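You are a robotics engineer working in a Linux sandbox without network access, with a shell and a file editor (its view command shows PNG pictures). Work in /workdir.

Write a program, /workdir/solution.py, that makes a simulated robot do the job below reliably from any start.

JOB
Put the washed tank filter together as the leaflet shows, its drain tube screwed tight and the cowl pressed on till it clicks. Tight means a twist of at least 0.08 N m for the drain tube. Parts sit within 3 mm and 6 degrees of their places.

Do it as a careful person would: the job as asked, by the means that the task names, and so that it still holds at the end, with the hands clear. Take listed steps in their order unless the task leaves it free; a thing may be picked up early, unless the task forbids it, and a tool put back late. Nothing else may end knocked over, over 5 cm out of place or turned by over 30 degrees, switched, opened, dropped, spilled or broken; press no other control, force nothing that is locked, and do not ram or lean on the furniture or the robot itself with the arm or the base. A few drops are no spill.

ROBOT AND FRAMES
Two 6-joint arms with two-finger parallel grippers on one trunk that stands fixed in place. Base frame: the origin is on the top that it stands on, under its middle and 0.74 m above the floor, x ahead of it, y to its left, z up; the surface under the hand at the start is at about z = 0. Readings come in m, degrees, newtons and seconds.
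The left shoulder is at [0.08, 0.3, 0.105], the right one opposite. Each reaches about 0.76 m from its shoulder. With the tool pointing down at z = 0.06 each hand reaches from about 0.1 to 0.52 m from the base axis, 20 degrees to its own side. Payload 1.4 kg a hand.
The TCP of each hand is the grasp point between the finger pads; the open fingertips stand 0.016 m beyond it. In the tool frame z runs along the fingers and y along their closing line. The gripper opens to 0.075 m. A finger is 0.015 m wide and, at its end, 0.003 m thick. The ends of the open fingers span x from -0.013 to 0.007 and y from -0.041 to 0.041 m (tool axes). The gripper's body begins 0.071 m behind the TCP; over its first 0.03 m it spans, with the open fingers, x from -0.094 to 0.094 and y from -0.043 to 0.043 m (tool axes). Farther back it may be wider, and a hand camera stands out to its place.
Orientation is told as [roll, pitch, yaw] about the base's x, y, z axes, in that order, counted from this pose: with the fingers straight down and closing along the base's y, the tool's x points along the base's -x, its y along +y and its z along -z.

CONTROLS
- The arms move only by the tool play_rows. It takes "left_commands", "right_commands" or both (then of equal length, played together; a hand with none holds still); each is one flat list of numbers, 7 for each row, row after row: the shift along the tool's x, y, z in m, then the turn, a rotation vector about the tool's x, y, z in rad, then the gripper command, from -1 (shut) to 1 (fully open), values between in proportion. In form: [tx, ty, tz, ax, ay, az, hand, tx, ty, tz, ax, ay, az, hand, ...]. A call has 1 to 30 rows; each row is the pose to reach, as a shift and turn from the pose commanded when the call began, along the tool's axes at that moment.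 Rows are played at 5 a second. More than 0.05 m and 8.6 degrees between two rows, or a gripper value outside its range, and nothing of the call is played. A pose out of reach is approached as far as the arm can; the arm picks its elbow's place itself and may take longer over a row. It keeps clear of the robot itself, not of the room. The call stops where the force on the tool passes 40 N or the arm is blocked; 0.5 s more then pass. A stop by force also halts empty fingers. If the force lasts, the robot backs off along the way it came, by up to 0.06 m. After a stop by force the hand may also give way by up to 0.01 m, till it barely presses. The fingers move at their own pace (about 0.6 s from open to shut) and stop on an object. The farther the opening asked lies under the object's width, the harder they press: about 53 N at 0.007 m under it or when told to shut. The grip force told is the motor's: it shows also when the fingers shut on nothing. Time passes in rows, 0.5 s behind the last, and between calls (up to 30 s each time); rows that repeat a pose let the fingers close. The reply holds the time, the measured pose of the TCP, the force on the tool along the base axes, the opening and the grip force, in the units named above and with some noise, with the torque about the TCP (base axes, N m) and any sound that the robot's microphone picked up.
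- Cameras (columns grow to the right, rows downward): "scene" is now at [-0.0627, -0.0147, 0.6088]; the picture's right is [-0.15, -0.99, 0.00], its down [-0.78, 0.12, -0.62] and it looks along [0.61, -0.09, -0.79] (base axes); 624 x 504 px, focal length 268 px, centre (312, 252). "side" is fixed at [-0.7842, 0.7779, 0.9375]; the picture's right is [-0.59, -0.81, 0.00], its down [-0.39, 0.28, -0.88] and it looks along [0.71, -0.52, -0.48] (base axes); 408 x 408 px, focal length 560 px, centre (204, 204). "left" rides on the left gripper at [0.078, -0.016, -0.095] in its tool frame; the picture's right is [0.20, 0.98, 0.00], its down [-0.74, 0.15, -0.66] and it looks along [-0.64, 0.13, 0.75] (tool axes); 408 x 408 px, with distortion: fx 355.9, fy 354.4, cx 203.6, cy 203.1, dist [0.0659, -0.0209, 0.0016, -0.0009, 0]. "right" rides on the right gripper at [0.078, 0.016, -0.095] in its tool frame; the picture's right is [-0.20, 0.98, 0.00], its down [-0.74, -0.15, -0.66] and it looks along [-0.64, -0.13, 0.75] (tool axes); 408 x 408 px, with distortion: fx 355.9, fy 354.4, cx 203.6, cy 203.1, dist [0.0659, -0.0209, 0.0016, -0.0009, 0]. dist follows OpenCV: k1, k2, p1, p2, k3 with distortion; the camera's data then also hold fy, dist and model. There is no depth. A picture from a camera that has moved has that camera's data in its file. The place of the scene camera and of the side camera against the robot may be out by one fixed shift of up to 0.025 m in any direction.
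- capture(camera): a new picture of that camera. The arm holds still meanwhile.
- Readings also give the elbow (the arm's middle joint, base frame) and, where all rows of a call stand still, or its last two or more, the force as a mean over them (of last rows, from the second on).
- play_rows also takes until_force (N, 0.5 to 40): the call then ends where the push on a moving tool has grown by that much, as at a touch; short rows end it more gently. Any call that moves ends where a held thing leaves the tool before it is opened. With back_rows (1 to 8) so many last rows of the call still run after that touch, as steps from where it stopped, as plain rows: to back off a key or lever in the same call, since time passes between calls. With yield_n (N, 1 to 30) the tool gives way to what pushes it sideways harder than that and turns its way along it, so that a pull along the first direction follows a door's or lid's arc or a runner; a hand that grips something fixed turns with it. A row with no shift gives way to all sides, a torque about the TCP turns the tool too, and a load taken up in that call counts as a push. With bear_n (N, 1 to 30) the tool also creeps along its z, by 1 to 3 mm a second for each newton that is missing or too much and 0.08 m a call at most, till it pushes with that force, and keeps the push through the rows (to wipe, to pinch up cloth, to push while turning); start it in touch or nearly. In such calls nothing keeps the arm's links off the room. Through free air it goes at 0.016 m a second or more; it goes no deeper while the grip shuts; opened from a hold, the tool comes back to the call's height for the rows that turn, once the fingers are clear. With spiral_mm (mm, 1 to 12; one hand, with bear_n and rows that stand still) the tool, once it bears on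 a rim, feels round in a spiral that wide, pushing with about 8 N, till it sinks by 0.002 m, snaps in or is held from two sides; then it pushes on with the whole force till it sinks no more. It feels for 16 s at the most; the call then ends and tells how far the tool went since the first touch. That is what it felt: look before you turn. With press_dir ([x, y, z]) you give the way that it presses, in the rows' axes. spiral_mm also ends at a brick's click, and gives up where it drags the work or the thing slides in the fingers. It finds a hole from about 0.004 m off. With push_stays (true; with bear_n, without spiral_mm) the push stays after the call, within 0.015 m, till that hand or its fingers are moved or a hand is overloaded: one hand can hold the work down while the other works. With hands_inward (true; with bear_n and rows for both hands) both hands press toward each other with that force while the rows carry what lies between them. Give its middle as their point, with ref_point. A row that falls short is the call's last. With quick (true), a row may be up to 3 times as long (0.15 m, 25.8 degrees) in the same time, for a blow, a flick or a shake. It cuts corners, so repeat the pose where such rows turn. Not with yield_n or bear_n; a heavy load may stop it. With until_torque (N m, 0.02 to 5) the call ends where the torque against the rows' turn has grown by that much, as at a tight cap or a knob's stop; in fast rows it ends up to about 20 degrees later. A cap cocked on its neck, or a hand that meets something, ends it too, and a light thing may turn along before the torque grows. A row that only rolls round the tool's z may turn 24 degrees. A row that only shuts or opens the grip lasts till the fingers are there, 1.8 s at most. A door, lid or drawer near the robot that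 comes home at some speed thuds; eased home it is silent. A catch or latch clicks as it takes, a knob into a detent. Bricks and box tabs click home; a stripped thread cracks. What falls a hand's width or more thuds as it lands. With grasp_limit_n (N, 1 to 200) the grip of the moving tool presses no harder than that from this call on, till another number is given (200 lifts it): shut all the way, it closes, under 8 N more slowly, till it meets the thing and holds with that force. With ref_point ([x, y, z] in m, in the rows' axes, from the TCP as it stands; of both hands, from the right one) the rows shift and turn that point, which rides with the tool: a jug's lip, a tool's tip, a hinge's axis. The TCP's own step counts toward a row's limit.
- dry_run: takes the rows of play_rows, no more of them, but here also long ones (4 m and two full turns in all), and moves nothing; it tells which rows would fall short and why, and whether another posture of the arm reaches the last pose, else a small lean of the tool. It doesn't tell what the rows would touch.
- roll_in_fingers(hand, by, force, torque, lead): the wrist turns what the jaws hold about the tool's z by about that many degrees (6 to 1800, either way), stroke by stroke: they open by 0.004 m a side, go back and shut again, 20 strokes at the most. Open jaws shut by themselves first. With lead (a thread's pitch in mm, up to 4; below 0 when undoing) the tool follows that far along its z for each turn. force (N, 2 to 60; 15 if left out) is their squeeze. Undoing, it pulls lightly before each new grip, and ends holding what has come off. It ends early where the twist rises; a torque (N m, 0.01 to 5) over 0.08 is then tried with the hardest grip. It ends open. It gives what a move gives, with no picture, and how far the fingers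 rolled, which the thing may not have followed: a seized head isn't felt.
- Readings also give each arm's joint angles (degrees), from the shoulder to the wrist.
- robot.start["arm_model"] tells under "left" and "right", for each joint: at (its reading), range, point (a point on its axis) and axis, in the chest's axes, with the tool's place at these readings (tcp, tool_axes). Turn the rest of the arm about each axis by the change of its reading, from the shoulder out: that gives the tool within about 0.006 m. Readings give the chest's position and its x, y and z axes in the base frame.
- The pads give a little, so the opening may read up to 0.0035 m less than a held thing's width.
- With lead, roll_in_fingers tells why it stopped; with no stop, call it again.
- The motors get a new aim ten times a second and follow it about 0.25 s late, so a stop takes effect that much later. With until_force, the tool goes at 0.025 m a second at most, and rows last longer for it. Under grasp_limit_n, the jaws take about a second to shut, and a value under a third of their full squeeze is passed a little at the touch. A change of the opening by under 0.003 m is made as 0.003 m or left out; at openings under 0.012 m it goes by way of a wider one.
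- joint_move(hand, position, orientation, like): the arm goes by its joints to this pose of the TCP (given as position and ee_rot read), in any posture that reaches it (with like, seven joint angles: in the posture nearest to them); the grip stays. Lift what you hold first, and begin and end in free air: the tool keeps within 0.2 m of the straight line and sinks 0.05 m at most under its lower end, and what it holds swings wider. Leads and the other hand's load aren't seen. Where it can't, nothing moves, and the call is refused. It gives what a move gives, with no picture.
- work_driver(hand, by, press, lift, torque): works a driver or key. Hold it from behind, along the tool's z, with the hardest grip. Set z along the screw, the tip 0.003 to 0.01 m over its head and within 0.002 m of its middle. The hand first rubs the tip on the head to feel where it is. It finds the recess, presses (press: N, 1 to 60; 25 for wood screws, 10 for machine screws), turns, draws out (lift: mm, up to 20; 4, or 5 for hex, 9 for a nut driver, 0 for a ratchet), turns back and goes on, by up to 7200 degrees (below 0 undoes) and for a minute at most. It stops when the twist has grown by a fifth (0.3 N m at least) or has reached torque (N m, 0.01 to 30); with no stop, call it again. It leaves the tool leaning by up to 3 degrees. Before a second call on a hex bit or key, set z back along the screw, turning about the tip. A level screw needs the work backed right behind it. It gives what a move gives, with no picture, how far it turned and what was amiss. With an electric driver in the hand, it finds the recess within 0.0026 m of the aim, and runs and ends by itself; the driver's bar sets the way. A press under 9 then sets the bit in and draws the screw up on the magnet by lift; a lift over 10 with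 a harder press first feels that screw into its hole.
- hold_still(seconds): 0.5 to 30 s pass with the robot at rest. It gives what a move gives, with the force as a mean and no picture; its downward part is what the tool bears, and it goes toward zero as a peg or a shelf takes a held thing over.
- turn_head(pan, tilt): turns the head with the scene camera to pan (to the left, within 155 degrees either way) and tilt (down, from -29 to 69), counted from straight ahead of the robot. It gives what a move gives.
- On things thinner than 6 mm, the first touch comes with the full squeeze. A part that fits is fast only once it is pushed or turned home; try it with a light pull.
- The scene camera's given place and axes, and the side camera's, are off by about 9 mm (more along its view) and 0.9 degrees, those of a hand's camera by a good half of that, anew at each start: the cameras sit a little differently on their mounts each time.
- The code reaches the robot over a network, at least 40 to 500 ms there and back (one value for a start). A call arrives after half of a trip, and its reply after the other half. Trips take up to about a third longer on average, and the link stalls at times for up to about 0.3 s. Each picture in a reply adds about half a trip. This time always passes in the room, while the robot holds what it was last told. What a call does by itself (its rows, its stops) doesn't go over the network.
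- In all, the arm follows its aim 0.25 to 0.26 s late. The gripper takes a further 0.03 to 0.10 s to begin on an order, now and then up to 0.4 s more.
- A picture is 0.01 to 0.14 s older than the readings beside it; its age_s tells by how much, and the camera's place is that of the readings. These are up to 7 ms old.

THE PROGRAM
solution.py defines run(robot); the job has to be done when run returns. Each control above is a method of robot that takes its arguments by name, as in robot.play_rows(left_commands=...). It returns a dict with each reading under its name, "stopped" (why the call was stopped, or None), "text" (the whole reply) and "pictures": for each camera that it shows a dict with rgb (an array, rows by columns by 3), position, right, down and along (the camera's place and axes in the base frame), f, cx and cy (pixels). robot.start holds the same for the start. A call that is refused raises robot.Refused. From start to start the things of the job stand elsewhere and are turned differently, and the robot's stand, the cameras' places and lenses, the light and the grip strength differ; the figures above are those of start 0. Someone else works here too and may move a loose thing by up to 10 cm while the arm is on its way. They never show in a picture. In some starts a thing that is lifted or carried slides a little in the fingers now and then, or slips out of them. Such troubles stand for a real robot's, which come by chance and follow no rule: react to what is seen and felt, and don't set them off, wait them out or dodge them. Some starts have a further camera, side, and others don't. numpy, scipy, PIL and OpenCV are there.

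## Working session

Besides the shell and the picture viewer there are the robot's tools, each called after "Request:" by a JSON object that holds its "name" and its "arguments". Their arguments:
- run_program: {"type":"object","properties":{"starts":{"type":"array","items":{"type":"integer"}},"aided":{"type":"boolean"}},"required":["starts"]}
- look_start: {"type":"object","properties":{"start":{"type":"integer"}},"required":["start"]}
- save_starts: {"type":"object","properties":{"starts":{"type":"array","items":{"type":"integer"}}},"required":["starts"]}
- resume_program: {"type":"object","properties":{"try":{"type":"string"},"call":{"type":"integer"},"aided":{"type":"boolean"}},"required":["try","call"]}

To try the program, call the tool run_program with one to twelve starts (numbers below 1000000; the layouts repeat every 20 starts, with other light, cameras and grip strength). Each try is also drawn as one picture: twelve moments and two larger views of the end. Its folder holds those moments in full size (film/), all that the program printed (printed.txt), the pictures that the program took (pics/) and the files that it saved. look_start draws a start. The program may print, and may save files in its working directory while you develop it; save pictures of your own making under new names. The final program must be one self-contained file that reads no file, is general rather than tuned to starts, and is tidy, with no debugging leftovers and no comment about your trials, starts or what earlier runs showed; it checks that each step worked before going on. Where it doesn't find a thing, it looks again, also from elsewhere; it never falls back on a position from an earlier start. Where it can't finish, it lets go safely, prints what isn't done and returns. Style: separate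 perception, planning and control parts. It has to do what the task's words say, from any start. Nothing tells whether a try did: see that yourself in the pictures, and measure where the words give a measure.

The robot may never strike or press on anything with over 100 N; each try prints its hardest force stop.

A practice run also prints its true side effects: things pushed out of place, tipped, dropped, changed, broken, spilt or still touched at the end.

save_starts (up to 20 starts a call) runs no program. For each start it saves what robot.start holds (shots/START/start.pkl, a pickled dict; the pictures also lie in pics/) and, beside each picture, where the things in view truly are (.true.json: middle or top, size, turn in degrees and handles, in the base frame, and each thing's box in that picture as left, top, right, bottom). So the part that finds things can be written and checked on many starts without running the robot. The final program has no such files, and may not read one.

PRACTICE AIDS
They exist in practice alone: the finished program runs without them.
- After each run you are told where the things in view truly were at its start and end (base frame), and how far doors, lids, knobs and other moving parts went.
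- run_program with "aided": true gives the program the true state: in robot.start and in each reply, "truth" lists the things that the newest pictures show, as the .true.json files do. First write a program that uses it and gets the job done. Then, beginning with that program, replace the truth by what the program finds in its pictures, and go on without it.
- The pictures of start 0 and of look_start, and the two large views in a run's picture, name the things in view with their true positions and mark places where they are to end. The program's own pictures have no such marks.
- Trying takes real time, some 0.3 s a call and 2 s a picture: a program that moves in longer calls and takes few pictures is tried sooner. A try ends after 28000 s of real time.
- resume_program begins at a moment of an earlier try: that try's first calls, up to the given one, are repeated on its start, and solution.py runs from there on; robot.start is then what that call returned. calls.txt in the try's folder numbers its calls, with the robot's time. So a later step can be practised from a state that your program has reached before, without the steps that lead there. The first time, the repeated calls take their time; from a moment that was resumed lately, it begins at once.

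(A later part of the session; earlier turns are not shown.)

```bash
cd /workdir && cat src/3_perception.py
```

```text
# ======================================================================================
# Perception: fitting a model to a picture
# ======================================================================================

def ramp(values, low, high):
    return np.clip((values - low) / (high - low), 0, 1)


def sample(image, pixels):
    """Interpolated image values at an array of pixels with two leading axes; zero outside."""
    return cv2.remap(image, np.ascontiguousarray(pixels, np.float32), None, cv2.INTER_LINEAR)


class Picture:
    """One camera picture with its lens, its colour classes and the directions of its edges."""

    def __init__(self, camera, data):
        self.camera = camera
        axes = Rotation.from_matrix(np.column_stack([data["right"], data["down"], data["along"]]))
        self.told = pose(data["position"], axes.as_matrix())
        self.focal = np.array([data["f"], data.get("fy", data["f"])])
        self.centre = np.array([data["cx"], data["cy"]])
        self.lens = list(data.get("dist", [0] * 5))
        self.rgb = cv2.GaussianBlur(self._balanced(np.asarray(data["rgb"], np.float32)), (0, 0), 0.6)
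        self.size = np.array(self.rgb.shape[1::-1])
        self.tints = self._tints()
        self.grain = self._grain()
        self.free = np.ones(self.rgb.shape[:2], np.float32)

    @staticmethod
    def _balanced(rgb):
        """The picture scaled so that the pale table and paper come out neutral, at 1."""
        pixels = rgb[::4, ::4].reshape(-1, 3)
        pale = pixels[pixels.min(1) >= np.percentile(pixels.min(1), 85)]
        white = np.median(pale, 0)
        return rgb / np.clip(white, max(0.75 * white.max(), 110), None)

    def _tints(self):
        red, green, blue = np.moveaxis(self.rgb, -1, 0)
        light = self.rgb.max(-1)
        scale = light + 0.08
        chroma = light - self.rgb.min(-1)
        cool = (blue - red) / scale
        return {RED: ramp((red - green) / (light + 0.02), 0.25, 0.45) * ramp((green - blue) / scale, 0.25, 0.15),
                YELLOW: ramp((np.minimum(red, green) - blue) / scale, 0.18, 0.36),
                BLUE: ramp(cool, 0.3, 0.55),
                BLACK: ramp(light, 0.5, 0.3) * ramp(chroma, 0.22, 0.12),
                GREY: ramp(chroma / scale, 0.55, 0.35) * ramp(light, 0.15, 0.25) * ramp(cool, -0.15, 0.05),
                STEEL: ramp(cool, -0.4, -0.2)}

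    def _grain(self):
        """Per pixel the cosine and sine of twice the edge's normal, shrunk where the edge is weak."""
        shade = np.sqrt(self.rgb + 0.02)
        dx, dy = (cv2.Scharr(shade, cv2.CV_32F, *order) / 32 for order in ((1, 0), (0, 1)))
        xx, yy, xy = (dx * dx).sum(-1), (dy * dy).sum(-1), (dx * dy).sum(-1)
        return np.dstack([xx - yy, 2 * xy]) / (xx + yy + 0.012 ** 2)[..., None]

    def project(self, points):
        """Pixels of points in the camera's frame; those behind it land far outside."""
        depth = np.maximum(points[..., 2], 1 * MM)
        x, y = points[..., 0] / depth, points[..., 1] / depth
        k1, k2, p1, p2, k3 = self.lens
        square = np.minimum(x * x + y * y, 1.5)
        gain = 1 + square * (k1 + square * (k2 + square * k3))
        bent = [x * gain + p2 * square + np.clip(2 * x * (p1 * y + p2 * x), -0.1, 0.1),
                y * gain + p1 * square + np.clip(2 * y * (p1 * y + p2 * x), -0.1, 0.1)]
        return np.stack(bent, -1) * self.focal + self.centre

    def draw(self, outline, frames):
        """Pixels of an outline at one or many poses, and its outward normals there."""
        pixels = self.project(apply(frames, outline.points))
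        along = unit(self.project(apply(frames, outline.points + 0.1 * MM * outline.along)) - pixels)
        normals = along[..., ::-1] * [1, -1]
        outward = self.project(apply(frames, outline.points + 0.1 * MM * outline.outward)) - pixels
        return pixels, np.where((normals * outward).sum(-1, keepdims=True) < 0, -normals, normals)

    def cover(self, image, points, grow):
        """Blanks the convex hull of points (camera frame) in an image, grown by some pixels."""
        points = points[points[:, 2] > 10 * MM]
        if len(points) > 2:
            hull = cv2.convexHull(np.clip(self.project(points), -5000, 5000).round().astype(np.int32))
            cv2.fillConvexPoly(image, hull, 0)
            cv2.polylines(image, [hull], True, 0, 2 * grow)

    def tint_at(self, outline, pixels, blur=0):
        """For pixels of shape (many, points, 2): how much each has the colour of its outline point."""
        values = np.zeros(pixels.shape[:2], np.float32)
        for tint in set(outline.tint) - {PLAIN}:
            image = cv2.GaussianBlur(self.tints[tint], (0, 0), blur) if blur else self.tints[tint]
            values[:, outline.tint == tint] = sample(image, pixels[:, outline.tint == tint])
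        return values

    def agreement(self, pixels, normals, blur=0):
        """How well the picture's edges run across the normals, from -1 to 1."""
        grain = sample(cv2.GaussianBlur(self.grain, (0, 0), blur) if blur else self.grain, pixels)
        x, y = normals[..., 0], normals[..., 1]
        return grain[..., 0] * (x * x - y * y) + grain[..., 1] * 2 * x * y

    def rate(self, outline, frames, blur, free):
        """A rough score for many poses of an outline, forgiving of errors of about blur pixels."""
        pixels, normals = self.draw(outline, frames)
        probe = normals * (1 + blur)
        inside, outside = (self.tint_at(outline, pixels + side * probe, blur / 2) for side in (-1, 1))
        colour = outline.rim * (inside - 0.7 * outside)
        return (((1 + blur / 2) * self.agreement(pixels, normals, blur) + colour) * sample(free, pixels)).mean(1)

    def edges(self, outline, pixels, normals, reach):
        """The likeliest edge within reach of each pixel: its offset along the normal, and a weight."""
        offsets = np.arange(-reach - 1, reach + 1.1, 0.5)
        line = pixels + offsets[:, None, None] * normals
        beside = normals[:, ::-1] * [1.2, -1.2]
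        colours = sum(sample(self.rgb, line + side * beside) for side in (-1, 0, 1)) / 3
        strength = np.linalg.norm(colours[2:] - colours[:-2], axis=-1)
        tints = np.pad(self.tint_at(outline, line), ((2, 2), (0, 0)), "edge")
        fall = np.clip(tints[:-6] - tints[6:], 0, 1) * outline.rim
        before, middle, after = strength[:-2], strength[1:-1], strength[2:]
        offsets = offsets[2:-2, None]
        merit = ((middle >= before) & (middle > after) & (middle > 0.02)) * np.sqrt(middle) * (0.3 + fall[1:-1])
        merit = merit * np.exp(-0.5 * (offsets / (0.6 * reach)) ** 2)
        best = merit.argmax(0), np.arange(len(pixels))
        exact = offsets + 0.25 * (before - after) / np.minimum(before - 2 * middle + after, -1e-9)
        weight = (merit[best] > 0) * np.minimum(middle[best] / 0.08, 1)
        return np.where(weight > 0, exact[best], 0), weight * np.where(fall[1:-1][best] > 0.3, 1, min(1, 3 / reach) ** 2)


Sighting = namedtuple("Sighting", "frame root pull quality count surprise")


class Matcher:
    """Fits one thing to one picture; all frames are in the camera's frame, others may hide the thing."""

    FEWEST_POINTS = 14
    DRAWS = np.random.default_rng(0).standard_normal((2000, 6)) * 1.4

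    def __init__(self, picture, thing, others, free):
        self.picture, self.thing, self.others, self.free = picture, thing, others, free

    def outline(self, frame, others=()):
        eye = inverse(frame)[:3, 3]
        spacing = (4 if self.picture.camera in HANDS else 2) * np.linalg.norm(eye) / self.picture.focal[0]
        outline = self.thing.outline(eye, spacing)
        for other, place in others:
            inside = inverse(place)
            points = apply(inside @ frame, outline.points + 0.1 * MM * outline.outward)
            outline = outline.take(~other.hides(inside[:3, 3], points))
        return outline

    def in_view(self, outline, frame):
        pixels = self.picture.project(apply(frame, outline.points))
        framed = ((pixels > 4) & (pixels < self.picture.size - 5)).all(1)
        return outline.take(framed & (sample(self.free, pixels[None])[0] > 0.99) if framed.any() else framed)

    def slopes(self, outline, frame, normals):
        """How far each outline point moves along its normal (pixels) as the frame is nudged."""
        points = apply(frame, outline.points)
        moved = self.picture.project(points + 1e-6 * np.eye(3)[:, None]) - self.picture.project(points)
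        push = (moved * normals).sum(-1).T / 1e-6
        return np.c_[push, np.cross(points - frame[:3, 3], push)]

    def refine(self, frame, expected, cov, reach):
        """Pulls the outline onto the nearest edges. The seventh unknown is how much silhouettes bloom."""
        prior = np.pad(np.linalg.inv(cov), (0, 1))
        prior[6, 6] = 0.3 ** -2
        reaches = [r for r in (24, 16, 10, 7, 4.5) if r <= reach] + [3, 2.5, 2, 2]
        for count, reach in enumerate(reaches):
            if count % 3 == 0:
                outline = self.in_view(self.outline(frame, self.others), frame)
                if len(outline.points) < self.FEWEST_POINTS:
                    return None
            pixels, normals = self.picture.draw(outline, frame)
            offsets, weights = self.picture.edges(outline, pixels, normals, reach)
            slopes = np.c_[self.slopes(outline, frame, normals), outline.rim]
            weights = weights / (reach / 4) ** 2 / max(2, len(offsets) / 60)
            drawn_back = prior @ np.r_[difference(expected, frame), 0]
            step = np.zeros(7)
            for width in (reach / 2, reach / 3, reach / 4):
                weighted = slopes.T * weights / (1 + ((offsets - slopes @ step) / width) ** 2) ** 2
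                step = np.linalg.solve(weighted @ slopes + prior, weighted @ offsets + drawn_back)
            fitted, frame = frame, nudged(frame, step[:6])
        root, pull = self._evidence(weighted @ slopes + np.diag([0] * 6 + [prior[6, 6]]), weighted @ offsets)
        change = difference(frame, expected)
        return Sighting(frame, root, pull - root @ difference(frame, fitted), self.quality(outline, frame),
                        len(offsets), change @ prior[:6, :6] @ change)

    @staticmethod
    def _evidence(information, gradient):
        """The fit as six unit-noise equations root @ change = pull, none surer than the models are true."""
        share = information[:6, 6] / information[6, 6]
        gradient = gradient[:6] - share * gradient[6]
        information = information[:6, :6] - np.outer(share, information[6, :6])
        floor = np.r_[0.12 * MM, 0.12 * MM, 0.3 * MM, np.full(3, 0.15 * DEG)]
        values, vectors = np.linalg.eigh(information * np.outer(floor, floor))
        values = np.maximum(values, 1e-9)
        root = (vectors * np.sqrt(values / (1 + values))).T / floor
        return root, vectors.T @ (gradient * floor) / np.sqrt(values * (1 + values))

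    def quality(self, outline, frame):
        """Near 1 where the picture has an edge right on all the outline and the right colour inside it."""
        pixels, normals = self.picture.draw(outline, frame[None])
        offsets, weights = self.picture.edges(outline, pixels[0], normals[0], 2)
        hits = np.maximum(self.picture.agreement(pixels, normals)[0], 0) * (weights > 0) / (1 + (offsets / 1.0) ** 4)
        tinted = outline.rim & (outline.tint != PLAIN)
        wrong = 1 - self.picture.tint_at(outline, pixels - 2 * normals)[0, tinted]
        return np.average(hits, weights=0.5 + outline.rim) * ramp(wrong.sum() / (tinted.sum() + 10), 0.9, 0.4)

    def track(self, expected, cov):
        """The best fit near an expected pose, or None where too little of the thing is in view."""
        cov = cov + spread(0.1, 0.05)
        outline = self.outline(expected, self.others)
        shown = self.in_view(outline, expected)
        if len(shown.points) < self.FEWEST_POINTS:
            return None
        slopes = self.slopes(shown, expected, self.picture.draw(shown, expected)[1])
        doubt = np.sqrt(((slopes @ cov) * slopes).sum(1).mean())
        if len(shown.points) < min(10 * doubt, 50):
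            return None
        starts, reach = [expected], 3
        if doubt > 1:
            blur = np.clip(doubt / 6, 1, 4)
            draws = self.DRAWS[:int(100 * min(doubt, 20))]
            frames = nudged(expected, draws @ np.linalg.cholesky(cov).T)
            scores = self.picture.rate(outline.thinned(150), frames, blur, self.free)
            starts, reach = self.leaders(frames, scores * (1 - 0.004 * (draws ** 2).sum(1)), 3), min(2 * doubt, 5 * blur)
        return self.best(self.refine(start, expected, cov, reach) for start in starts)

    def search(self, frames, spacing, cov_at):
        """The best fit among many poses that lie about spacing apart."""
        pixels = self.picture.project(frames[:, :3, 3])
        frames = frames[((pixels > -20) & (pixels < self.picture.size + 20)).all(1)]
        if not len(frames):
            return None
        eyes = -np.einsum("nji,nj->ni", frames[:, :3, :3], frames[:, :3, 3])
        if isinstance(self.thing, Part):
            spin = about(2, np.arctan2(eyes[:, 1], eyes[:, 0]))
            frames, eyes = frames @ pose(rotation=spin), np.einsum("nji,nj->ni", spin, eyes)
        blur = max(1, 0.5 * spacing * self.picture.focal[0] / np.median(frames[:, 2, 3]))
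        aspects, scores = np.round(unit(eyes) * 4) @ [1, 10, 100], np.zeros(len(frames))
        for aspect in np.unique(aspects):
            alike = np.flatnonzero(aspects == aspect)
            outline = self.outline(frames[alike[len(alike) // 2]])
            for most, share in ((16, 0.1), (90, 1)):
                for batch in np.array_split(alike, len(alike) // 5000 + 1):
                    scores[batch] = self.picture.rate(outline.thinned(most), frames[batch], blur, self.free)
                alike = alike[np.argsort(-scores[alike])]
                scores[alike[int(share * len(alike)) + 1:]] = -1
                alike = alike[:int(share * len(alike)) + 1]
        starts = self.leaders(frames, scores, 5)
        return self.best(self.refine(start, start, cov_at(start), 4 * blur) for start in starts)

    def leaders(self, frames, scores, count):
        """The best scoring poses that differ from each other in the picture."""
        frames, chosen = frames[np.argsort(-scores)[:300]], []
        marks = self.picture.project(apply(frames, [[0, 0, 0], [0, 0, 0.04]]))
        while len(frames) and len(chosen) < count:
            chosen.append(frames[0])
            apart = np.abs(marks - marks[0]).max((1, 2)) > 4
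            frames, marks = frames[apart], marks[apart]
        return chosen

    @staticmethod
    def best(sightings):
        def merit(sighting):
            return sighting.quality * sighting.count ** 0.25 * (1 - 0.004 * sighting.surprise)

        return max(filter(None, sightings), key=merit, default=None)


# ======================================================================================
# Perception: one estimate of the arms' errors, the cameras' mounts and the things' places
# ======================================================================================

class Filter:
    """An iterated Kalman filter over named blocks. A frame_of maps rows of states to frames."""

    def __init__(self):
        self.mean, self.cov, self.blocks = np.zeros(0), np.zeros((0, 0)), {}

    def put(self, name, mean, cov):
        if name not in self.blocks:
            self.blocks[name] = slice(len(self.mean), len(self.mean) + len(mean))
            self.mean, self.cov = np.pad(self.mean, (0, len(mean))), np.pad(self.cov, (0, len(mean)))
        block = self.blocks[name]
        self.cov[block, :] = self.cov[:, block] = 0
        self.mean[block], self.cov[block, block] = mean, cov

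    def get(self, name, states=None):
        return (self.mean if states is None else states)[..., self.blocks[name]]

    def loosen(self, name, cov):
        self.cov[self.blocks[name], self.blocks[name]] += cov

    def rewrite(self, name, mean, slope):
        """Replaces a block by a function of the state with this value and slope."""
        change = np.eye(len(self.mean))
        change[self.blocks[name]] = slope
        self.mean[self.blocks[name]], self.cov = mean, change @ self.cov @ change.T

    def fade(self, name, keep, sigma):
        block = self.blocks[name]
        self.rewrite(name, keep * self.mean[block], keep[:, None] * np.eye(len(self.mean))[block])
        self.loosen(name, np.diag((1 - keep ** 2) * sigma ** 2))

    def linearise(self, frame_of, mean=None):
        size = len(self.mean)
        frames = frame_of((self.mean if mean is None else mean) + 1e-6 * np.eye(size + 1, size, -1))
        return frames[0], difference(frames[1:], frames[0]).T / 1e-6

    def predict(self, frame_of):
        frame, slope = self.linearise(frame_of)
        return frame, slope @ self.cov @ slope.T

    def absorb(self, frame_of, sighting):
        mean = self.mean
        for _ in range(3):
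            frame, slope = self.linearise(frame_of, mean)
            slope = sighting.root @ slope
            gain = np.linalg.solve(slope @ self.cov @ slope.T + np.eye(6), slope @ self.cov).T
            miss = sighting.pull - sighting.root @ difference(frame, sighting.frame)
            mean = self.mean + gain @ (miss + slope @ (mean - self.mean))
        rest = np.eye(len(mean)) - gain @ slope
        self.mean, self.cov = mean, rest @ self.cov @ rest.T + gain @ gain.T


def read_pose(reply, hand):
    rotation = Rotation.from_euler("xyz", reply[hand + "_ee_rot"], degrees=True).as_matrix()
    return pose(reply[hand + "_position"], rotation @ FINGERS_DOWN)


class World:
    """Where the hands, the cameras and the things truly are, as far as readings and pictures tell."""

    PLAY = np.array([0.12, 0.1, 0.12, 0.15, 0.15, 0.15]) * DEG
    BACKLASH = 0.2 * DEG

    def __init__(self, start):
        self.filter = Filter()
        self.arms = {hand: Kinematics(start, hand) for hand in HANDS}
        self.joints = {hand: self.arms[hand].solve(read_pose(start, hand))[0] for hand in HANDS}
        self.slack = dict.fromkeys(HANDS, 0.0)
        self.gaps, self.holders, self.anchors = {}, {}, {}
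        self.filter.put("scene", np.zeros(6), spread(18, 1.0))
        for hand in HANDS:
            self.filter.put((hand, "offset"), np.zeros(6), np.eye(6) * (2.2 * DEG) ** 2)
            self.filter.put((hand, "sag"), np.zeros(3), np.eye(3) * (3 * DEG) ** 2)
            self.filter.put((hand, "backlash"), [self.BACKLASH], [[(0.1 * DEG) ** 2]])
            self.filter.put((hand, "play"), np.zeros(6), np.diag(self.PLAY ** 2))
            self.filter.put((hand, "mount"), np.zeros(6), spread([3, 3, 7], 0.4, CAMERA_MOUNTS[hand][:3, :3]))
        self.read(start)

    def read(self, reply):
        """Takes in the readings; what was known of a joint's play fades as it moves."""
        for hand in HANDS:
            joints = self.arms[hand].solve(read_pose(reply, hand))[0]
            moved = joints - self.joints[hand]
            self.slack[hand] = np.clip(self.slack[hand] + moved[0] / self.BACKLASH, -1, 1)
            self.filter.fade((hand, "play"), np.exp(-np.abs(moved) / (4 * DEG)), self.PLAY)
            self.filter.loosen((hand, "offset"), np.eye(6) * np.linalg.norm(moved) * (0.1 * DEG) ** 2)
            self.joints[hand], self.gaps[hand] = joints, reply[hand + "_finger_gap"]

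    def joint_error(self, hand, joints, slack, states=None):
        """True minus read joint angles: fixed offsets, sag under the arm's weight, backlash and play."""
        bones = self.arms[hand].skeleton(joints)
        levers = (bones[3, :2] - bones[:3, :2]) @ [np.cos(joints[0]), np.sin(joints[0])] - [0.25, 0.2, 0.02]
        error = self.filter.get((hand, "offset"), states) + self.filter.get((hand, "play"), states)
        error[..., 1:4] += self.filter.get((hand, "sag"), states) * levers
        error[..., :1] -= self.filter.get((hand, "backlash"), states) * slack
        return error

    def true_joints(self, hand, states=None):
        return self.joints[hand] + self.joint_error(hand, self.joints[hand], self.slack[hand], states)

    def tool(self, hand, states=None):
        return self.arms[hand].forward(self.true_joints(hand, states))

    def camera(self, picture, states=None):
        if picture.camera not in HANDS:
            return nudged(picture.told, self.filter.get("scene", states))
        mount = nudged(CAMERA_MOUNTS[picture.camera], self.filter.get((picture.camera, "mount"), states))
        return self.tool(picture.camera, states) @ mount

    def local(self, name, states=None):
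        """A thing's frame in the hand that holds it, or else in the base frame."""
        return nudged(self.anchors[name], self.filter.get(name, states))

    def frame(self, name, states=None):
        local = self.local(name, states)
        return self.tool(self.holders[name], states) @ local if self.holders[name] else local

    def place(self, name, frame, cov):
        self.anchors[name], self.holders[name] = frame, None
        self.filter.put(name, np.zeros(6), cov)

    def forget(self, name):
        self.holders.pop(name, None)

    def hand_over(self, name, hand):
        """From now on the thing moves with this hand, or with none."""
        def frame_of(states):
            frames = self.frame(name, states)
            return inverse(self.tool(hand, states)) @ frames if hand else frames

        self.anchors[name], slope = self.filter.linearise(frame_of)
        self.filter.rewrite(name, np.zeros(6), slope)
        self.holders[name] = hand

    def jolt(self, name, hand=None):
        """Allows for a thing having slid or tipped a little, and for an arm having given way."""
        if self.holders[name]:
            self.filter.loosen(name, spread([5, 1.5, 5], [3, 10, 3]))
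            return
        if name != "sump":
            self.filter.loosen(name, resting_doubt(name, self.frame(name), 5))
        if hand:
            self.filter.loosen((hand, "play"), np.eye(6) * (0.6 * DEG) ** 2)

    def held(self, hand):
        return next((name for name, holder in self.holders.items() if holder == hand), None)

    def support(self, points):
        """The height of the board or table under points."""
        if "board" not in self.holders:
            return np.zeros(points.shape[:-1])
        on_board = np.abs(apply(inverse(self.frame("board")), points)[..., :2]).max(-1) < BOARD.half
        return on_board * 8 * MM


def resting_poses(world, name, stance, middle, span, spacing):
    """A grid of poses in which a thing may rest: 'upright', 'lying' or 'inverted'."""
    axes = [np.arange(at - half, at + half, spacing) for at, half in zip(middle, span)]
    spots = np.stack(np.meshgrid(*axes, [0.0]), -1).reshape(-1, 3)
    if name not in PARTS:
        return pose(spots[:, None], about(2, np.arange(-40, 41, 5) * DEG)).reshape(-1, 4, 4)
    part = PARTS[name]
    tipped = about(1, {"upright": 0, "inverted": np.pi, "lying": np.pi / 2 - part.lying_slope}[stance])
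    body = pose([-tipped[0, 2] * part.height / 2, 0, -(part.skin @ tipped[2]).min()], tipped)
    headings = np.arange(0, 2 * np.pi, 2.5 * spacing / part.height) if stance == "lying" else [0.0]
    spots[:, 2] = world.support(spots)
    return (pose(spots[:, None], about(2, headings)) @ body).reshape(-1, 4, 4)


def resting_doubt(name, frame, sideways):
    """How well a resting thing's pose is known when its place is known to some mm."""
    if name not in PARTS:
        return spread([sideways, sideways, 0.2], [0.1, 0.1, 4])
    if abs(frame[2, 2]) < 0.5:
        return spread([sideways, sideways, 3], [2.5, 2.5, 6])
    lean = 2 if name == "tube" else 0.4
    return spread([sideways, sideways, 0.3], [lean, lean, 0.1])


class Eyes:
    """Reads pictures into the world's estimate."""

    GOOD, SURE = 0.4, 0.8
    TABLE_MIDDLE, TABLE_SPAN = (0.30, 0.0), (0.24, 0.4)

    def __init__(self, world):
        self.world = world

    def open(self, camera, data):
        """A picture in which what the robot itself covers is marked."""
        picture, world = Picture(camera, data), self.world
        to_camera = inverse(world.camera(picture))
        for hand in HANDS:
            for block in np.concatenate(gripper_blocks(hand, world.gaps[hand]))[:9 if hand == camera else None]:
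                picture.cover(picture.free, apply(to_camera @ world.tool(hand), block), 3)
            middles, radii = arm_balls(world.arms[hand], world.true_joints(hand))
            ring = about(2, np.arange(8) * 45 * DEG)[:, :, 0]
            balls = apply(to_camera, middles)[:, None] + 0.8 * radii[:, None, None] * ring
            for pair in zip(balls, balls[1:]) if hand != camera else ():
                picture.cover(picture.free, np.concatenate(pair), 1)
        return picture

    def calibrate(self, hand, data):
        """Learns from the open fingers' silhouette where the camera sits on its hand."""
        picture, world = Picture(hand, data), self.world
        picture.free[int(0.85 * picture.size[1]):] = 0

        def frame_of(states):
            return inverse(world.camera(picture, states)) @ world.tool(hand, states)

        sighting = Matcher(picture, Thing(Fingers(world.gaps[hand])), [], picture.free).track(*world.filter.predict(frame_of))
        return self._accept(frame_of, sighting)

    def _accept(self, frame_of, sighting):
        good = sighting is not None and sighting.quality > self.GOOD and sighting.surprise < 60
        if good:
            self.world.filter.absorb(frame_of, sighting)
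        return good

    def _matcher(self, picture, name, free):
        to_camera = inverse(self.world.camera(picture))
        others = [(THINGS[other], to_camera @ self.world.frame(other)) for other in self.world.holders if other != name]
        return Matcher(picture, THINGS[name], others, free)

    def _frame_of(self, picture, name):
        return lambda states: inverse(self.world.camera(picture, states)) @ self.world.frame(name, states)

    def follow(self, picture):
        """Tracks all things. Tells of each whether it is there; those that the picture can't judge are left out."""
        def plainness(name):
            matcher, frame = self._matcher(picture, name, picture.free), self._frame_of(picture, name)(None)
            shown = matcher.in_view(matcher.outline(frame, matcher.others), frame)
            return len(shown.points) + 3 * np.isin(shown.tint, (RED, YELLOW, BLUE)).sum()

        verdicts = {}
        for name in sorted(self.world.holders, key=plainness, reverse=True):
            placed = any(seen and not self.world.holders[other] for other, seen in verdicts.items())
            verdicts[name] = self._track(picture, name, placed)
        return {name: seen for name, seen in verdicts.items() if seen is not None}

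    def _track(self, picture, name, camera_placed):
        """Fits the thing where expected, and also as if it or the arm had been jolted."""
        world, frame_of = self.world, self._frame_of(picture, name)
        matcher = self._matcher(picture, name, picture.free)
        sighting = matcher.track(*world.filter.predict(frame_of))
        if sighting is None or sighting.quality < self.SURE:
            calm = world.filter.cov.copy()
            world.jolt(name, picture.camera if picture.camera in HANDS and not camera_placed else None)
            wider = matcher.track(*world.filter.predict(frame_of))
            if wider and wider.count > 40 and wider.quality > max(self.GOOD, sighting.quality + 0.1 if sighting else 0):
                sighting = wider
            else:
                world.filter.cov = calm
        if self._accept(frame_of, sighting):
            return True
        return False if sighting and sighting.count > 60 else None

    def find(self, picture, name, stances=("upright",), middle=TABLE_MIDDLE, span=TABLE_SPAN):
        """Searches a patch of the table for a thing, whatever was believed of it before."""
        world = self.world
        camera, doubt = world.filter.predict(lambda states: world.camera(picture, states))
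        to_camera, free = inverse(camera), picture.free.copy()
        for other in world.holders.keys() & PARTS.keys() - {name}:
            picture.cover(free, apply(to_camera @ world.frame(other), PARTS[other].skin), 1)
        spacing = 4 * MM if name in PARTS else 6 * MM
        frames = np.concatenate([resting_poses(world, name, stance, middle, span, spacing) for stance in stances])
        for other in world.holders.keys() & PARTS.keys() - {name}:
            frames = frames[PARTS[other].distance(apply(inverse(world.frame(other)), frames[:, :3, 3])) > 4 * MM]
        swing = np.kron(np.eye(2), to_camera[:3, :3])
        vague = spread(1, 0.3) if "board" in world.holders else doubt

        def cov_at(frame):
            return swing @ (resting_doubt(name, camera @ frame, 6) + vague) @ swing.T

        sighting = self._matcher(picture, name, free).search(to_camera @ frames, spacing, cov_at)
        if sighting is None or sighting.quality < self.GOOD:
            return False
        found = camera @ sighting.frame
        nearest = np.linalg.norm(frames[:, :3, 3] - found[:3, 3], axis=1) - 0.1 * frames[:, :3, 2] @ found[:3, 2]
        if name not in PARTS:
            nearest -= 0.1 * frames[:, :3, 0] @ found[:3, 0]
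        rest = frames[nearest.argmin()]
        world.place(name, rest, resting_doubt(name, rest, 40))
        if name in PARTS:
            spun = swing_onto(rest[:3, 2], found[:3, 2]) @ rest[:3, :3]
            sighting = sighting._replace(frame=to_camera @ pose(found[:3, 3], spun))
        world.filter.absorb(self._frame_of(picture, name), sighting)
        return True
```

```bash
cd /workdir && cat src/4_planning.py src/5_control.py src/6_job.py
```

```text
# ======================================================================================
# Planning (all poses and joint angles are true ones, not readings)
# ======================================================================================

def block_skin(blocks, spacing):
    """Points on the faces of blocks."""
    points = []
    for corners in blocks.reshape(-1, 2, 2, 2, 3):
        counts = [int(np.linalg.norm(np.diff(corners, axis=k), axis=-1).max() / spacing) + 2 for k in range(3)]
        shares = [np.linspace([1, 0], [0, 1], count) for count in counts]
        inner = np.zeros(counts, bool)
        inner[1:-1, 1:-1, 1:-1] = True
        points.append(np.einsum("ia,jb,kc,abcx->ijkx", *shares, corners)[~inner])
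    return np.concatenate(points)


class Room:
    """How far one arm, with its fingers at some gap and a part in them, stays from everything else."""

    PLENTY = 60 * MM
    TRAVEL_CLEARANCE = 20 * MM

    def __init__(self, world, hand, gap, load=None):
        self.arm = world.arms[hand]
        fingers, body = gripper_blocks(hand, gap)
        self.points = np.concatenate([block_skin(fingers, 14 * MM), block_skin(body, 22 * MM)])
        if load:
            self.points = np.concatenate([self.points, apply(load[1], PARTS[load[0]].skin)])
        self.things = {name: world.frame(name) for name, holder in world.holders.items()
                       if not holder and not (load and name == load[0])}
        other = HANDS[1 - HANDS.index(hand)]
        middles, radii = arm_balls(world.arms[other], world.true_joints(other))
        blocks = apply(world.tool(other), np.concatenate(gripper_blocks(other, world.gaps[other])))
        post = np.concatenate([np.linspace(low, high, 4, endpoint=False) for low, high in zip(HEAD_POST, HEAD_POST[1:])])
        self.balls = np.concatenate([middles, blocks.mean(1), post])
        self.radii = np.r_[radii, np.linalg.norm(np.ptp(blocks, axis=1), axis=1) / 2, 0.06, np.full(len(post) - 1, 0.035)]
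        self.back = max(world.frame(name)[0, 3] + depth for name, depth in (("board", 0.125), ("sump", 0.115)))
        for name in self.things.keys() & PARTS.keys():
            self.back = max(self.back, apply(self.things[name], PARTS[name].skin)[:, 0].max() + 10 * MM)

    def clearance(self, joints, ignore=(), floor=0.0):
        """The least distance at each posture. Heights over the table and board count floor more."""
        flat = joints.reshape(-1, 6)
        batches = np.array_split(flat, len(flat) // 300 + 1)
        return np.concatenate([self._clearance(batch, ignore, floor) for batch in batches]).reshape(joints.shape[:-1])

    def _clearance(self, joints, ignore, floor):
        own, own_radii = arm_balls(self.arm, joints)
        points = np.concatenate([apply(self.arm.forward(joints), self.points), own[:, 4:]], 1)
        radii = np.r_[np.zeros(len(self.points)), own_radii[4:]]
        x, y, z = np.moveaxis(points, -1, 0)
        behind = 0.94 * (self.back + 0.35 * z - x) + 30 * MM
        beside = np.maximum(0.42 - np.abs(y), z - 0.1)
        free = np.minimum(np.minimum(z + floor, np.minimum(behind, beside)) - radii, self.PLENTY + radii)
        for name, frame in self.things.items():
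            if name in ignore:
                continue
            reach = (0.15 if name in ("board", "tube") else 0.1) + self.PLENTY
            near = (x - frame[0, 3]) ** 2 + (y - frame[1, 3]) ** 2 + (z - frame[2, 3]) ** 2 < (reach + radii) ** 2
            local = apply(inverse(frame), points[near])
            for shape in THINGS[name].shapes:
                distance = shape.distance(local) - radii[near.nonzero()[1]] + floor * isinstance(shape, Slab)
                free[near] = np.minimum(free[near], distance)
        coarse = np.r_[0:len(self.points):7, len(self.points):points.shape[1]]
        robot = np.linalg.norm(points[:, coarse, None] - self.balls, axis=-1) - self.radii - radii[coarse, None]
        itself = np.linalg.norm(points[:, :len(self.points):7, None] - own[:, None, :6], axis=-1) - own_radii[:6]
        return np.minimum.reduce([free.min(1), robot.min((1, 2)), itself.min((1, 2)) + 10 * MM])

    def route(self, start, goal):
        """Postures to pass through, on straight lines between joint angles, ending with the goal."""
        rng = np.random.default_rng(0)
        ends = self.clearance(np.array([start, goal]))
        options = [[goal]]
        for count, scatter in ((1, 0.15), (1, 0.3), (2, 0.2), (2, 0.4)):
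            for _ in range(60):
                shares = np.sort(rng.random(count))[:, None]
                vias = start + shares * (goal - start) + rng.normal([0, -0.6, -0.3, 0, 0, 0], 1, (count, 6)) * scatter
                if self.arm.margin(vias).min() > 4 * DEG:
                    options.append([*vias, goal])
        paths = [self._sampled([start, *option]) for option in options]
        spots = [self.arm.forward(path)[:, :3, 3] for path in paths]
        runs = [np.r_[0, np.cumsum(np.linalg.norm(np.diff(spot, axis=0), axis=1))] for spot in spots]
        order = np.argsort([run[-1] + 0.002 * len(run) + 0.03 * len(option) for run, option in zip(runs, options)])
        for wanted in (self.TRAVEL_CLEARANCE, self.TRAVEL_CLEARANCE / 2):
            for i in order:
                need = np.minimum(wanted, np.minimum(ends[0] + 0.1 * runs[i], ends[1] + 0.1 * (runs[i][-1] - runs[i])) - MM)
                if all((self.clearance(paths[i][k::3]) >= need[k::3]).all() for k in (1, 0, 2)):
                    return options[i]
        raise StepFailed("there is no clear way for the arm")

    @staticmethod
    def _sampled(postures):
        legs = [np.linspace(a, b, int(np.abs(b - a).max() / (2 * DEG)) + 2) for a, b in zip(postures, postures[1:])]
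        return np.concatenate(legs)

    def appraise(self, frames, ignore=(), floor=0.0, enough=12 * MM):
        """For rows of tool poses (options, stations): a cost for each option, infinite if it can't be done."""
        joints, margin = self.arm.solve(frames)
        margin, cost = margin.min(-1), np.full(len(frames), np.inf)
        fit = (margin > 4 * DEG) & (np.abs(np.diff(joints, axis=1)).max((1, 2), initial=0) < 60 * DEG)
        if fit.any():
            free = self.clearance(joints[fit], ignore, floor).min(-1)
            wrist = (joints[fit, 0, 4] / (45 * DEG)) ** 2 + (joints[fit, 0, 5] / (90 * DEG)) ** 2
            cramped = 8 * ramp(free, enough, 0) ** 2 + 2 * ramp(margin[fit], 14 * DEG, 4 * DEG) ** 2
            cost[fit] = np.where(free > 1.5 * MM, wrist + cramped, np.inf)
        return cost


Hold = namedtuple("Hold", "height width force tilts")

# Where the fingertips take each part (mm over its bottom), its width there, the grip, and the tool's
# angles to the part's axis, the best first.
HOLDS = {
    "seal": [Hold(4, 58, 6, (15, 5, 25, 35, 45))],
    "mesh": [Hold(32, 58, 20, (12, 2, 22, 32, 45, 60)), Hold(48, 58, 20, (12, 22, 32, 45, 60))],
    "basket": [Hold(43.5, 58, 20, (12, 2, 22, 32, 45, 55))],
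    "tube": [Hold(101, 30, 35, (22, 12, 32, 45, 60))],
    "cowl": [Hold(6, 34, 30, (15, 5, 25, 35, 45))],
}
SIDE_HOLDS = {
    "seal": [],
    "mesh": [Hold(45, 58, 20, (60, 70, 50, 80))],
    "basket": [Hold(46, 58, 20, (60, 70, 50, 80))],
    "tube": [Hold(110, 30, 35, (60, 70, 50, 80, 90, 100, 110)), Hold(86, 20, 35, (70, 60, 80, 90, 100, 110))],
    "cowl": [Hold(10, 34, 30, (60, 70, 50, 80))],
}
Grasp = namedtuple("Grasp", "hand tool width force opening")

SPINS = pose(rotation=about(2, np.arange(0, 360, 8) * DEG))
APPROACH = 55 * MM
LIFT = 35 * MM
HOVER = 22 * MM


def backed(frames, distance):
    return frames @ pose([0, 0, -distance])


def holding_pose(hold, tilt, beyond):
    """The tool in the part's frame, with the fingertips some way beyond the part's axis."""
    return backed(pose([0, 0, hold.height * MM], about(1, -tilt * DEG) @ FINGERS_DOWN), FINGERTIP - beyond)


def seating_costs(world, hand, name, in_hand, gap, seat, depth):
    """For each spin of the part about its seat: the cost of lowering it there and leaving it."""
    lifts = pose(np.outer([0, depth / 2, depth + HOVER], UP))
    tools = (seat @ SPINS)[:, None] @ lifts @ inverse(in_hand)
    tools = np.concatenate([tools, backed(tools[:, :1], APPROACH)], 1)
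    room = Room(world, hand, gap)
    room.things = {other: frame for other, frame in room.things.items()
                   if other != name and np.linalg.norm(frame[:2, 3] - seat[:2, 3]) > 20 * MM}
    return room.appraise(tools, enough=25 * MM)


def plan_grasp(world, name, seat, depth, avoid=()):
    """The hand and hold with which a part can be picked where it is and also set on its seat."""
    frame, options = world.frame(name), []
    upright = frame[2, 2] > 0.7
    for hand in HANDS:
        far = np.linalg.norm(world.arms[hand].base[:2] - seat[:2, 3])
        for rank, hold in enumerate((HOLDS if upright else SIDE_HOLDS)[name]):
            opening = min(FULL_GAP, (hold.width + 18) * MM)
            room = Room(world, hand, opening)
            for place, tilt in enumerate(hold.tilts):
                tool = holding_pose(hold, tilt, 0 if upright else 7 * MM)
                at = frame @ SPINS @ tool
                stations = np.stack([at, backed(at, APPROACH / 2), backed(at, APPROACH), raised(at, LIFT)], 1)
                picking = room.appraise(stations, ignore=[name], floor=9 * MM)
                picking += [4 * sum(h == hand and np.linalg.norm(difference(one, tried)) < 0.3 for h, tried in avoid)
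                            for one in at]
                if np.isfinite(picking.min()):
                    seating = seating_costs(world, hand, name, inverse(tool), opening, seat, depth).min()
                    cost = picking.min() + seating + 0.35 * place + 1.5 * rank + 4 * far
                    options.append((cost, Grasp(hand, SPINS[picking.argmin()] @ tool, hold.width * MM, hold.force, opening)))
    cost, grasp = min(options, key=lambda option: option[0], default=(np.inf, None))
    if not np.isfinite(cost):
        raise StepFailed(f"no hand can take the {name} where it is and bring it to its place")
    return grasp


def plan_view(world, hand, spot, distance, bearing=0.0):
    """A tool pose from which the hand's camera has a spot above its fingers, seen from about this bearing."""
    arm, mount = world.arms[hand], CAMERA_MOUNTS[hand]
    ahead = np.arctan2(*(spot - arm.base)[1::-1])
    swings, tilts, ranges = (grid.ravel() for grid in np.meshgrid(np.arange(-90, 91, 15) * DEG, np.arange(-20, 41, 10) * DEG,
                                                                  [0.8, 1, 1.2, 1.5]))
    rotations = about(2, ahead + swings) @ about(1, -tilts) @ FINGERS_DOWN
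    sight = apply(mount, np.outer(ranges * distance, unit(np.array([0, -0.22, 1]))))
    tools = pose(spot - np.einsum("nij,nj->ni", rotations, sight), rotations)
    cost = Room(world, hand, world.gaps[hand]).appraise(tools[:, None], enough=Room.PLENTY)
    cost += 3 * (swings - bearing) ** 2 + 4 * (tilts + 0.1) ** 2 + 8 * (ranges - 1) ** 2
    if not np.isfinite(cost.min()):
        raise StepFailed("the hand's camera can't be brought there")
    return tools[cost.argmin()]


def parking_pose(world, hand):
    """Drawn back on the arm's own side, clear of the work and of the scene camera's view."""
    base = world.arms[hand].base
    heading = about(2, np.sign(base[1]) * 12 * DEG)
    return pose(base * [1, 1, 0] + heading @ [0.2, 0, 0.19], heading @ about(1, -25 * DEG) @ FINGERS_DOWN)


# ======================================================================================
# Control
# ======================================================================================

class Arm:
    """Moves one soft arm so that its tool truly gets where it should."""

    ROW_SHIFT, ROW_TURN = 28 * MM, 7 * DEG

    def __init__(self, robot, world, hand):
        self.robot, self.world, self.hand = robot, world, hand
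        self.kinematics = world.arms[hand]
        self.aim = world.joints[hand].copy()
        self.grip = 1.0
        self.reply = robot.start

    @property
    def tool(self):
        return self.world.tool(self.hand)

    @property
    def gap(self):
        return self.world.gaps[self.hand]

    def _take(self, reply):
        self.reply = reply
        self.world.read(reply)
        return reply

    def _play(self, aims, grips=None, **options):
        """Plays commanded postures as rows. True if the call ran to its end."""
        lag = self.aim - self.world.joints[self.hand]
        grips = [self.grip] * len(aims) if grips is None else grips
        steps = inverse(self.kinematics.forward(self.aim)) @ self.kinematics.forward(np.array(aims))
        rows = np.c_[difference(steps, np.eye(4)), grips]
        reply = self._take(self.robot.play_rows(**{self.hand + "_commands": rows.ravel().tolist()}, **options))
        self.aim, self.grip = np.array(aims[-1]), grips[-1]
        if reply["stopped"] or "bear_n" in options:
            self.aim = self.world.joints[self.hand] + lag
        return not reply["stopped"]

    def _aims(self, postures):
        """The commands that bring the arm to true postures, by what is known of its errors and its lag."""
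        world, hand = self.world, self.hand
        lag = self.aim - world.joints[hand]
        turning = np.diff([world.true_joints(hand)[0], *(posture[0] for posture in postures)])
        slack, aims = world.slack[hand], []
        for posture, change in zip(postures, turning):
            slack = np.clip(slack + change / (0.02 * DEG), -1, 1)
            reading = posture - world.joint_error(hand, posture, slack)
            aims.append(posture - world.joint_error(hand, reading, slack) + lag)
        return aims

    def _follow(self, postures, **options):
        aims = self._aims(postures)
        return all(self._play(aims[i:i + 30], **options) for i in range(0, len(aims), 30))

    def _posture(self, goal):
        joints, margin = self.kinematics.solve(goal)
        if np.min(margin) < -3 * DEG:
            raise StepFailed("a pose is out of the arm's reach")
        return joints

    def travel(self, goal):
        """Goes to a pose by a clear way."""
        world, held = self.world, self.world.held(self.hand)
        room = Room(world, self.hand, self.gap, held and (held, world.local(held)))
        for posture in room.route(world.true_joints(self.hand), self._posture(goal)):
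            start = world.true_joints(self.hand)
            frames = self.kinematics.forward(np.linspace(start, posture, 21))
            pace = np.abs(np.linalg.norm(difference(frames[1:], frames[:-1]).reshape(-1, 2, 3), axis=-1))
            count = int(20 * (pace / [self.ROW_SHIFT, self.ROW_TURN]).max()) + 2
            shares = np.r_[np.arange(count - 1) + 0.6, count - 1] / (count - 1)
            if not self._follow(start + np.outer(shares, posture - start)):
                return False
        return True

    def move(self, goal, step=8 * MM, **options):
        """Goes straight to a pose. False if something stopped the tool."""
        change = difference(goal, self.tool)
        count = int(max(np.linalg.norm(change[:3]) / step, np.linalg.norm(change[3:]) / (4 * DEG))) + 1
        return self._follow(self._posture(between(self.tool, goal, np.arange(1, count + 1) / count)), **options)

    def settle(self, goal, point=(0, 0, FINGERTIP), across=0.35 * MM, along=1.0 * MM):
        """Nudges the tool against its joints' friction until a point that rides with it is in place."""
        for _ in range(10):
            miss = apply(goal, point) - apply(self.tool, point)
            swing = np.linalg.norm(difference(goal, self.tool)[3:])
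            if np.hypot(*miss[:2]) < across and abs(miss[2]) < along and swing < 1.2 * DEG:
                return True
            self.move(goal)
        return False

    def open(self, gap):
        self._play([self.aim] * 2, [2 * min(gap, FULL_GAP) / FULL_GAP - 1] * 2)

    def shut(self, force):
        self._play([self.aim] * 3, [-1.0] * 3, grasp_limit_n=force)


# ======================================================================================
# The job
# ======================================================================================

class Job:
    def __init__(self, robot):
        self.robot = robot
        self.world = World(robot.start)
        self.eyes = Eyes(self.world)
        self.arms = {hand: Arm(robot, self.world, hand) for hand in HANDS}
        self.sighted = set()
        self.picture = None

    def look(self, camera):
        data = self.robot.capture(camera=camera)["pictures"][camera]
        self.picture = self.eyes.open(camera, data)
        return self.eyes.follow(self.picture)

    def take_stock(self):
        world, start = self.world, self.robot.start
        for hand in HANDS:
            self.eyes.calibrate(hand, start["pictures"][hand])
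        picture = self.eyes.open("scene", start["pictures"]["scene"])
        for name in THINGS:
            if name in PARTS:
                self.eyes.find(picture, name, ("upright", "lying") if name == "tube" else ("upright",),
                               world.frame("board")[:2, 3], (0.12, 0.12))
            else:
                self.eyes.find(picture, name)
        for hand in HANDS:
            self.park(hand)

    def park(self, hand):
        goal = parking_pose(self.world, hand)
        if np.linalg.norm(difference(goal, self.arms[hand].tool)[:3]) > 40 * MM:
            self.arms[hand].travel(goal)

    def use(self, hand):
        """Clears the other arm away; the first time, the hand finds its bearings from a safe height."""
        self.park(HANDS[1 - HANDS.index(hand)])
        if hand not in self.sighted:
            self.sighted.add(hand)
            for name in ("sump", "board") if hand == "left" else ("board", "sump"):
                self.arms[hand].travel(plan_view(self.world, hand, self.world.frame(name)[:3, 3] + 0.02 * UP, 0.27))
                self.look(hand)
        return self.arms[hand]

    def seat(self, name):
        """Where a part ends, and how far over that it first meets what is already there."""
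        world = self.world
        sump = world.frame("sump")
        if name == "seal":
            return sump @ pose([0, 0, 0.024]), 4 * MM
        if name == "mesh":
            return sump @ pose([0, 0, 0.020]), 8 * MM
        if name == "basket":
            return world.frame("mesh") @ pose([0, 0, 0.029]), 41 * MM
        if name == "tube":
            return sump @ pose([0, 0, 0.022]), 78 * MM
        return world.frame("tube") @ pose([0, 0, 0.127]), 11 * MM

    def pick(self, name):
        world = self.world
        grasp = plan_grasp(world, name, *self.seat(name))
        arm = self.use(grasp.hand)
        arm.open(grasp.opening)
        arm.travel(backed(world.frame(name) @ grasp.tool, APPROACH))
        self.look(arm.hand)
        arm.move(backed(world.frame(name) @ grasp.tool, 14 * MM))
        self.look(arm.hand)
        arm.move(world.frame(name) @ grasp.tool, step=4 * MM)
        arm.settle(world.frame(name) @ grasp.tool, across=0.8 * MM)
        self.look(arm.hand)
        arm.shut(grasp.force)
        world.hand_over(name, arm.hand)
        world.filter.loosen(name, spread([1, 1, 1], [1, 1, 1]))
        self.look(arm.hand)
        arm.move(raised(arm.tool, LIFT))
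        world.filter.loosen(name, spread([1, 0.3, 1], [0.5, 2, 0.5]))
        self.look(arm.hand)
        return arm, grasp

    def put(self, name, arm, grasp):
        world = self.world
        seat, depth = self.seat(name)
        spin = SPINS[seating_costs(world, arm.hand, name, world.local(name), grasp.opening, seat, depth).argmin()]

        def goal(height):
            return self.seat(name)[0] @ pose([0, 0, height]) @ spin @ inverse(world.local(name))

        arm.travel(goal(depth + HOVER))
        self.look(arm.hand)
        arm.move(goal(depth + 4 * MM), step=5 * MM)
        self.look(arm.hand)
        arm.settle(goal(depth + 3 * MM), world.local(name)[:3, 3], along=1.5 * MM)
        self.look(arm.hand)
        arm.settle(goal(depth + 2 * MM), world.local(name)[:3, 3], along=1.5 * MM)
        arm.move(goal(-2 * MM), step=3 * MM, until_force=6)
        world.filter.loosen(name, spread([1, 0.3, 1], [0.5, 2, 0.5]))
        self.look(arm.hand)
        world.hand_over(name, None)
        arm.open(grasp.opening)
        world.filter.loosen(name, spread([1, 1, 6], [2, 2, 0]))
        arm.move(backed(arm.tool, APPROACH))
        self.look(arm.hand)


def run(robot):
    job = Job(robot)
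    job.take_stock()
    for name in ("seal", "mesh", "basket"):
        job.put(name, *job.pick(name))
    job.park("left")
    job.park("right")
```

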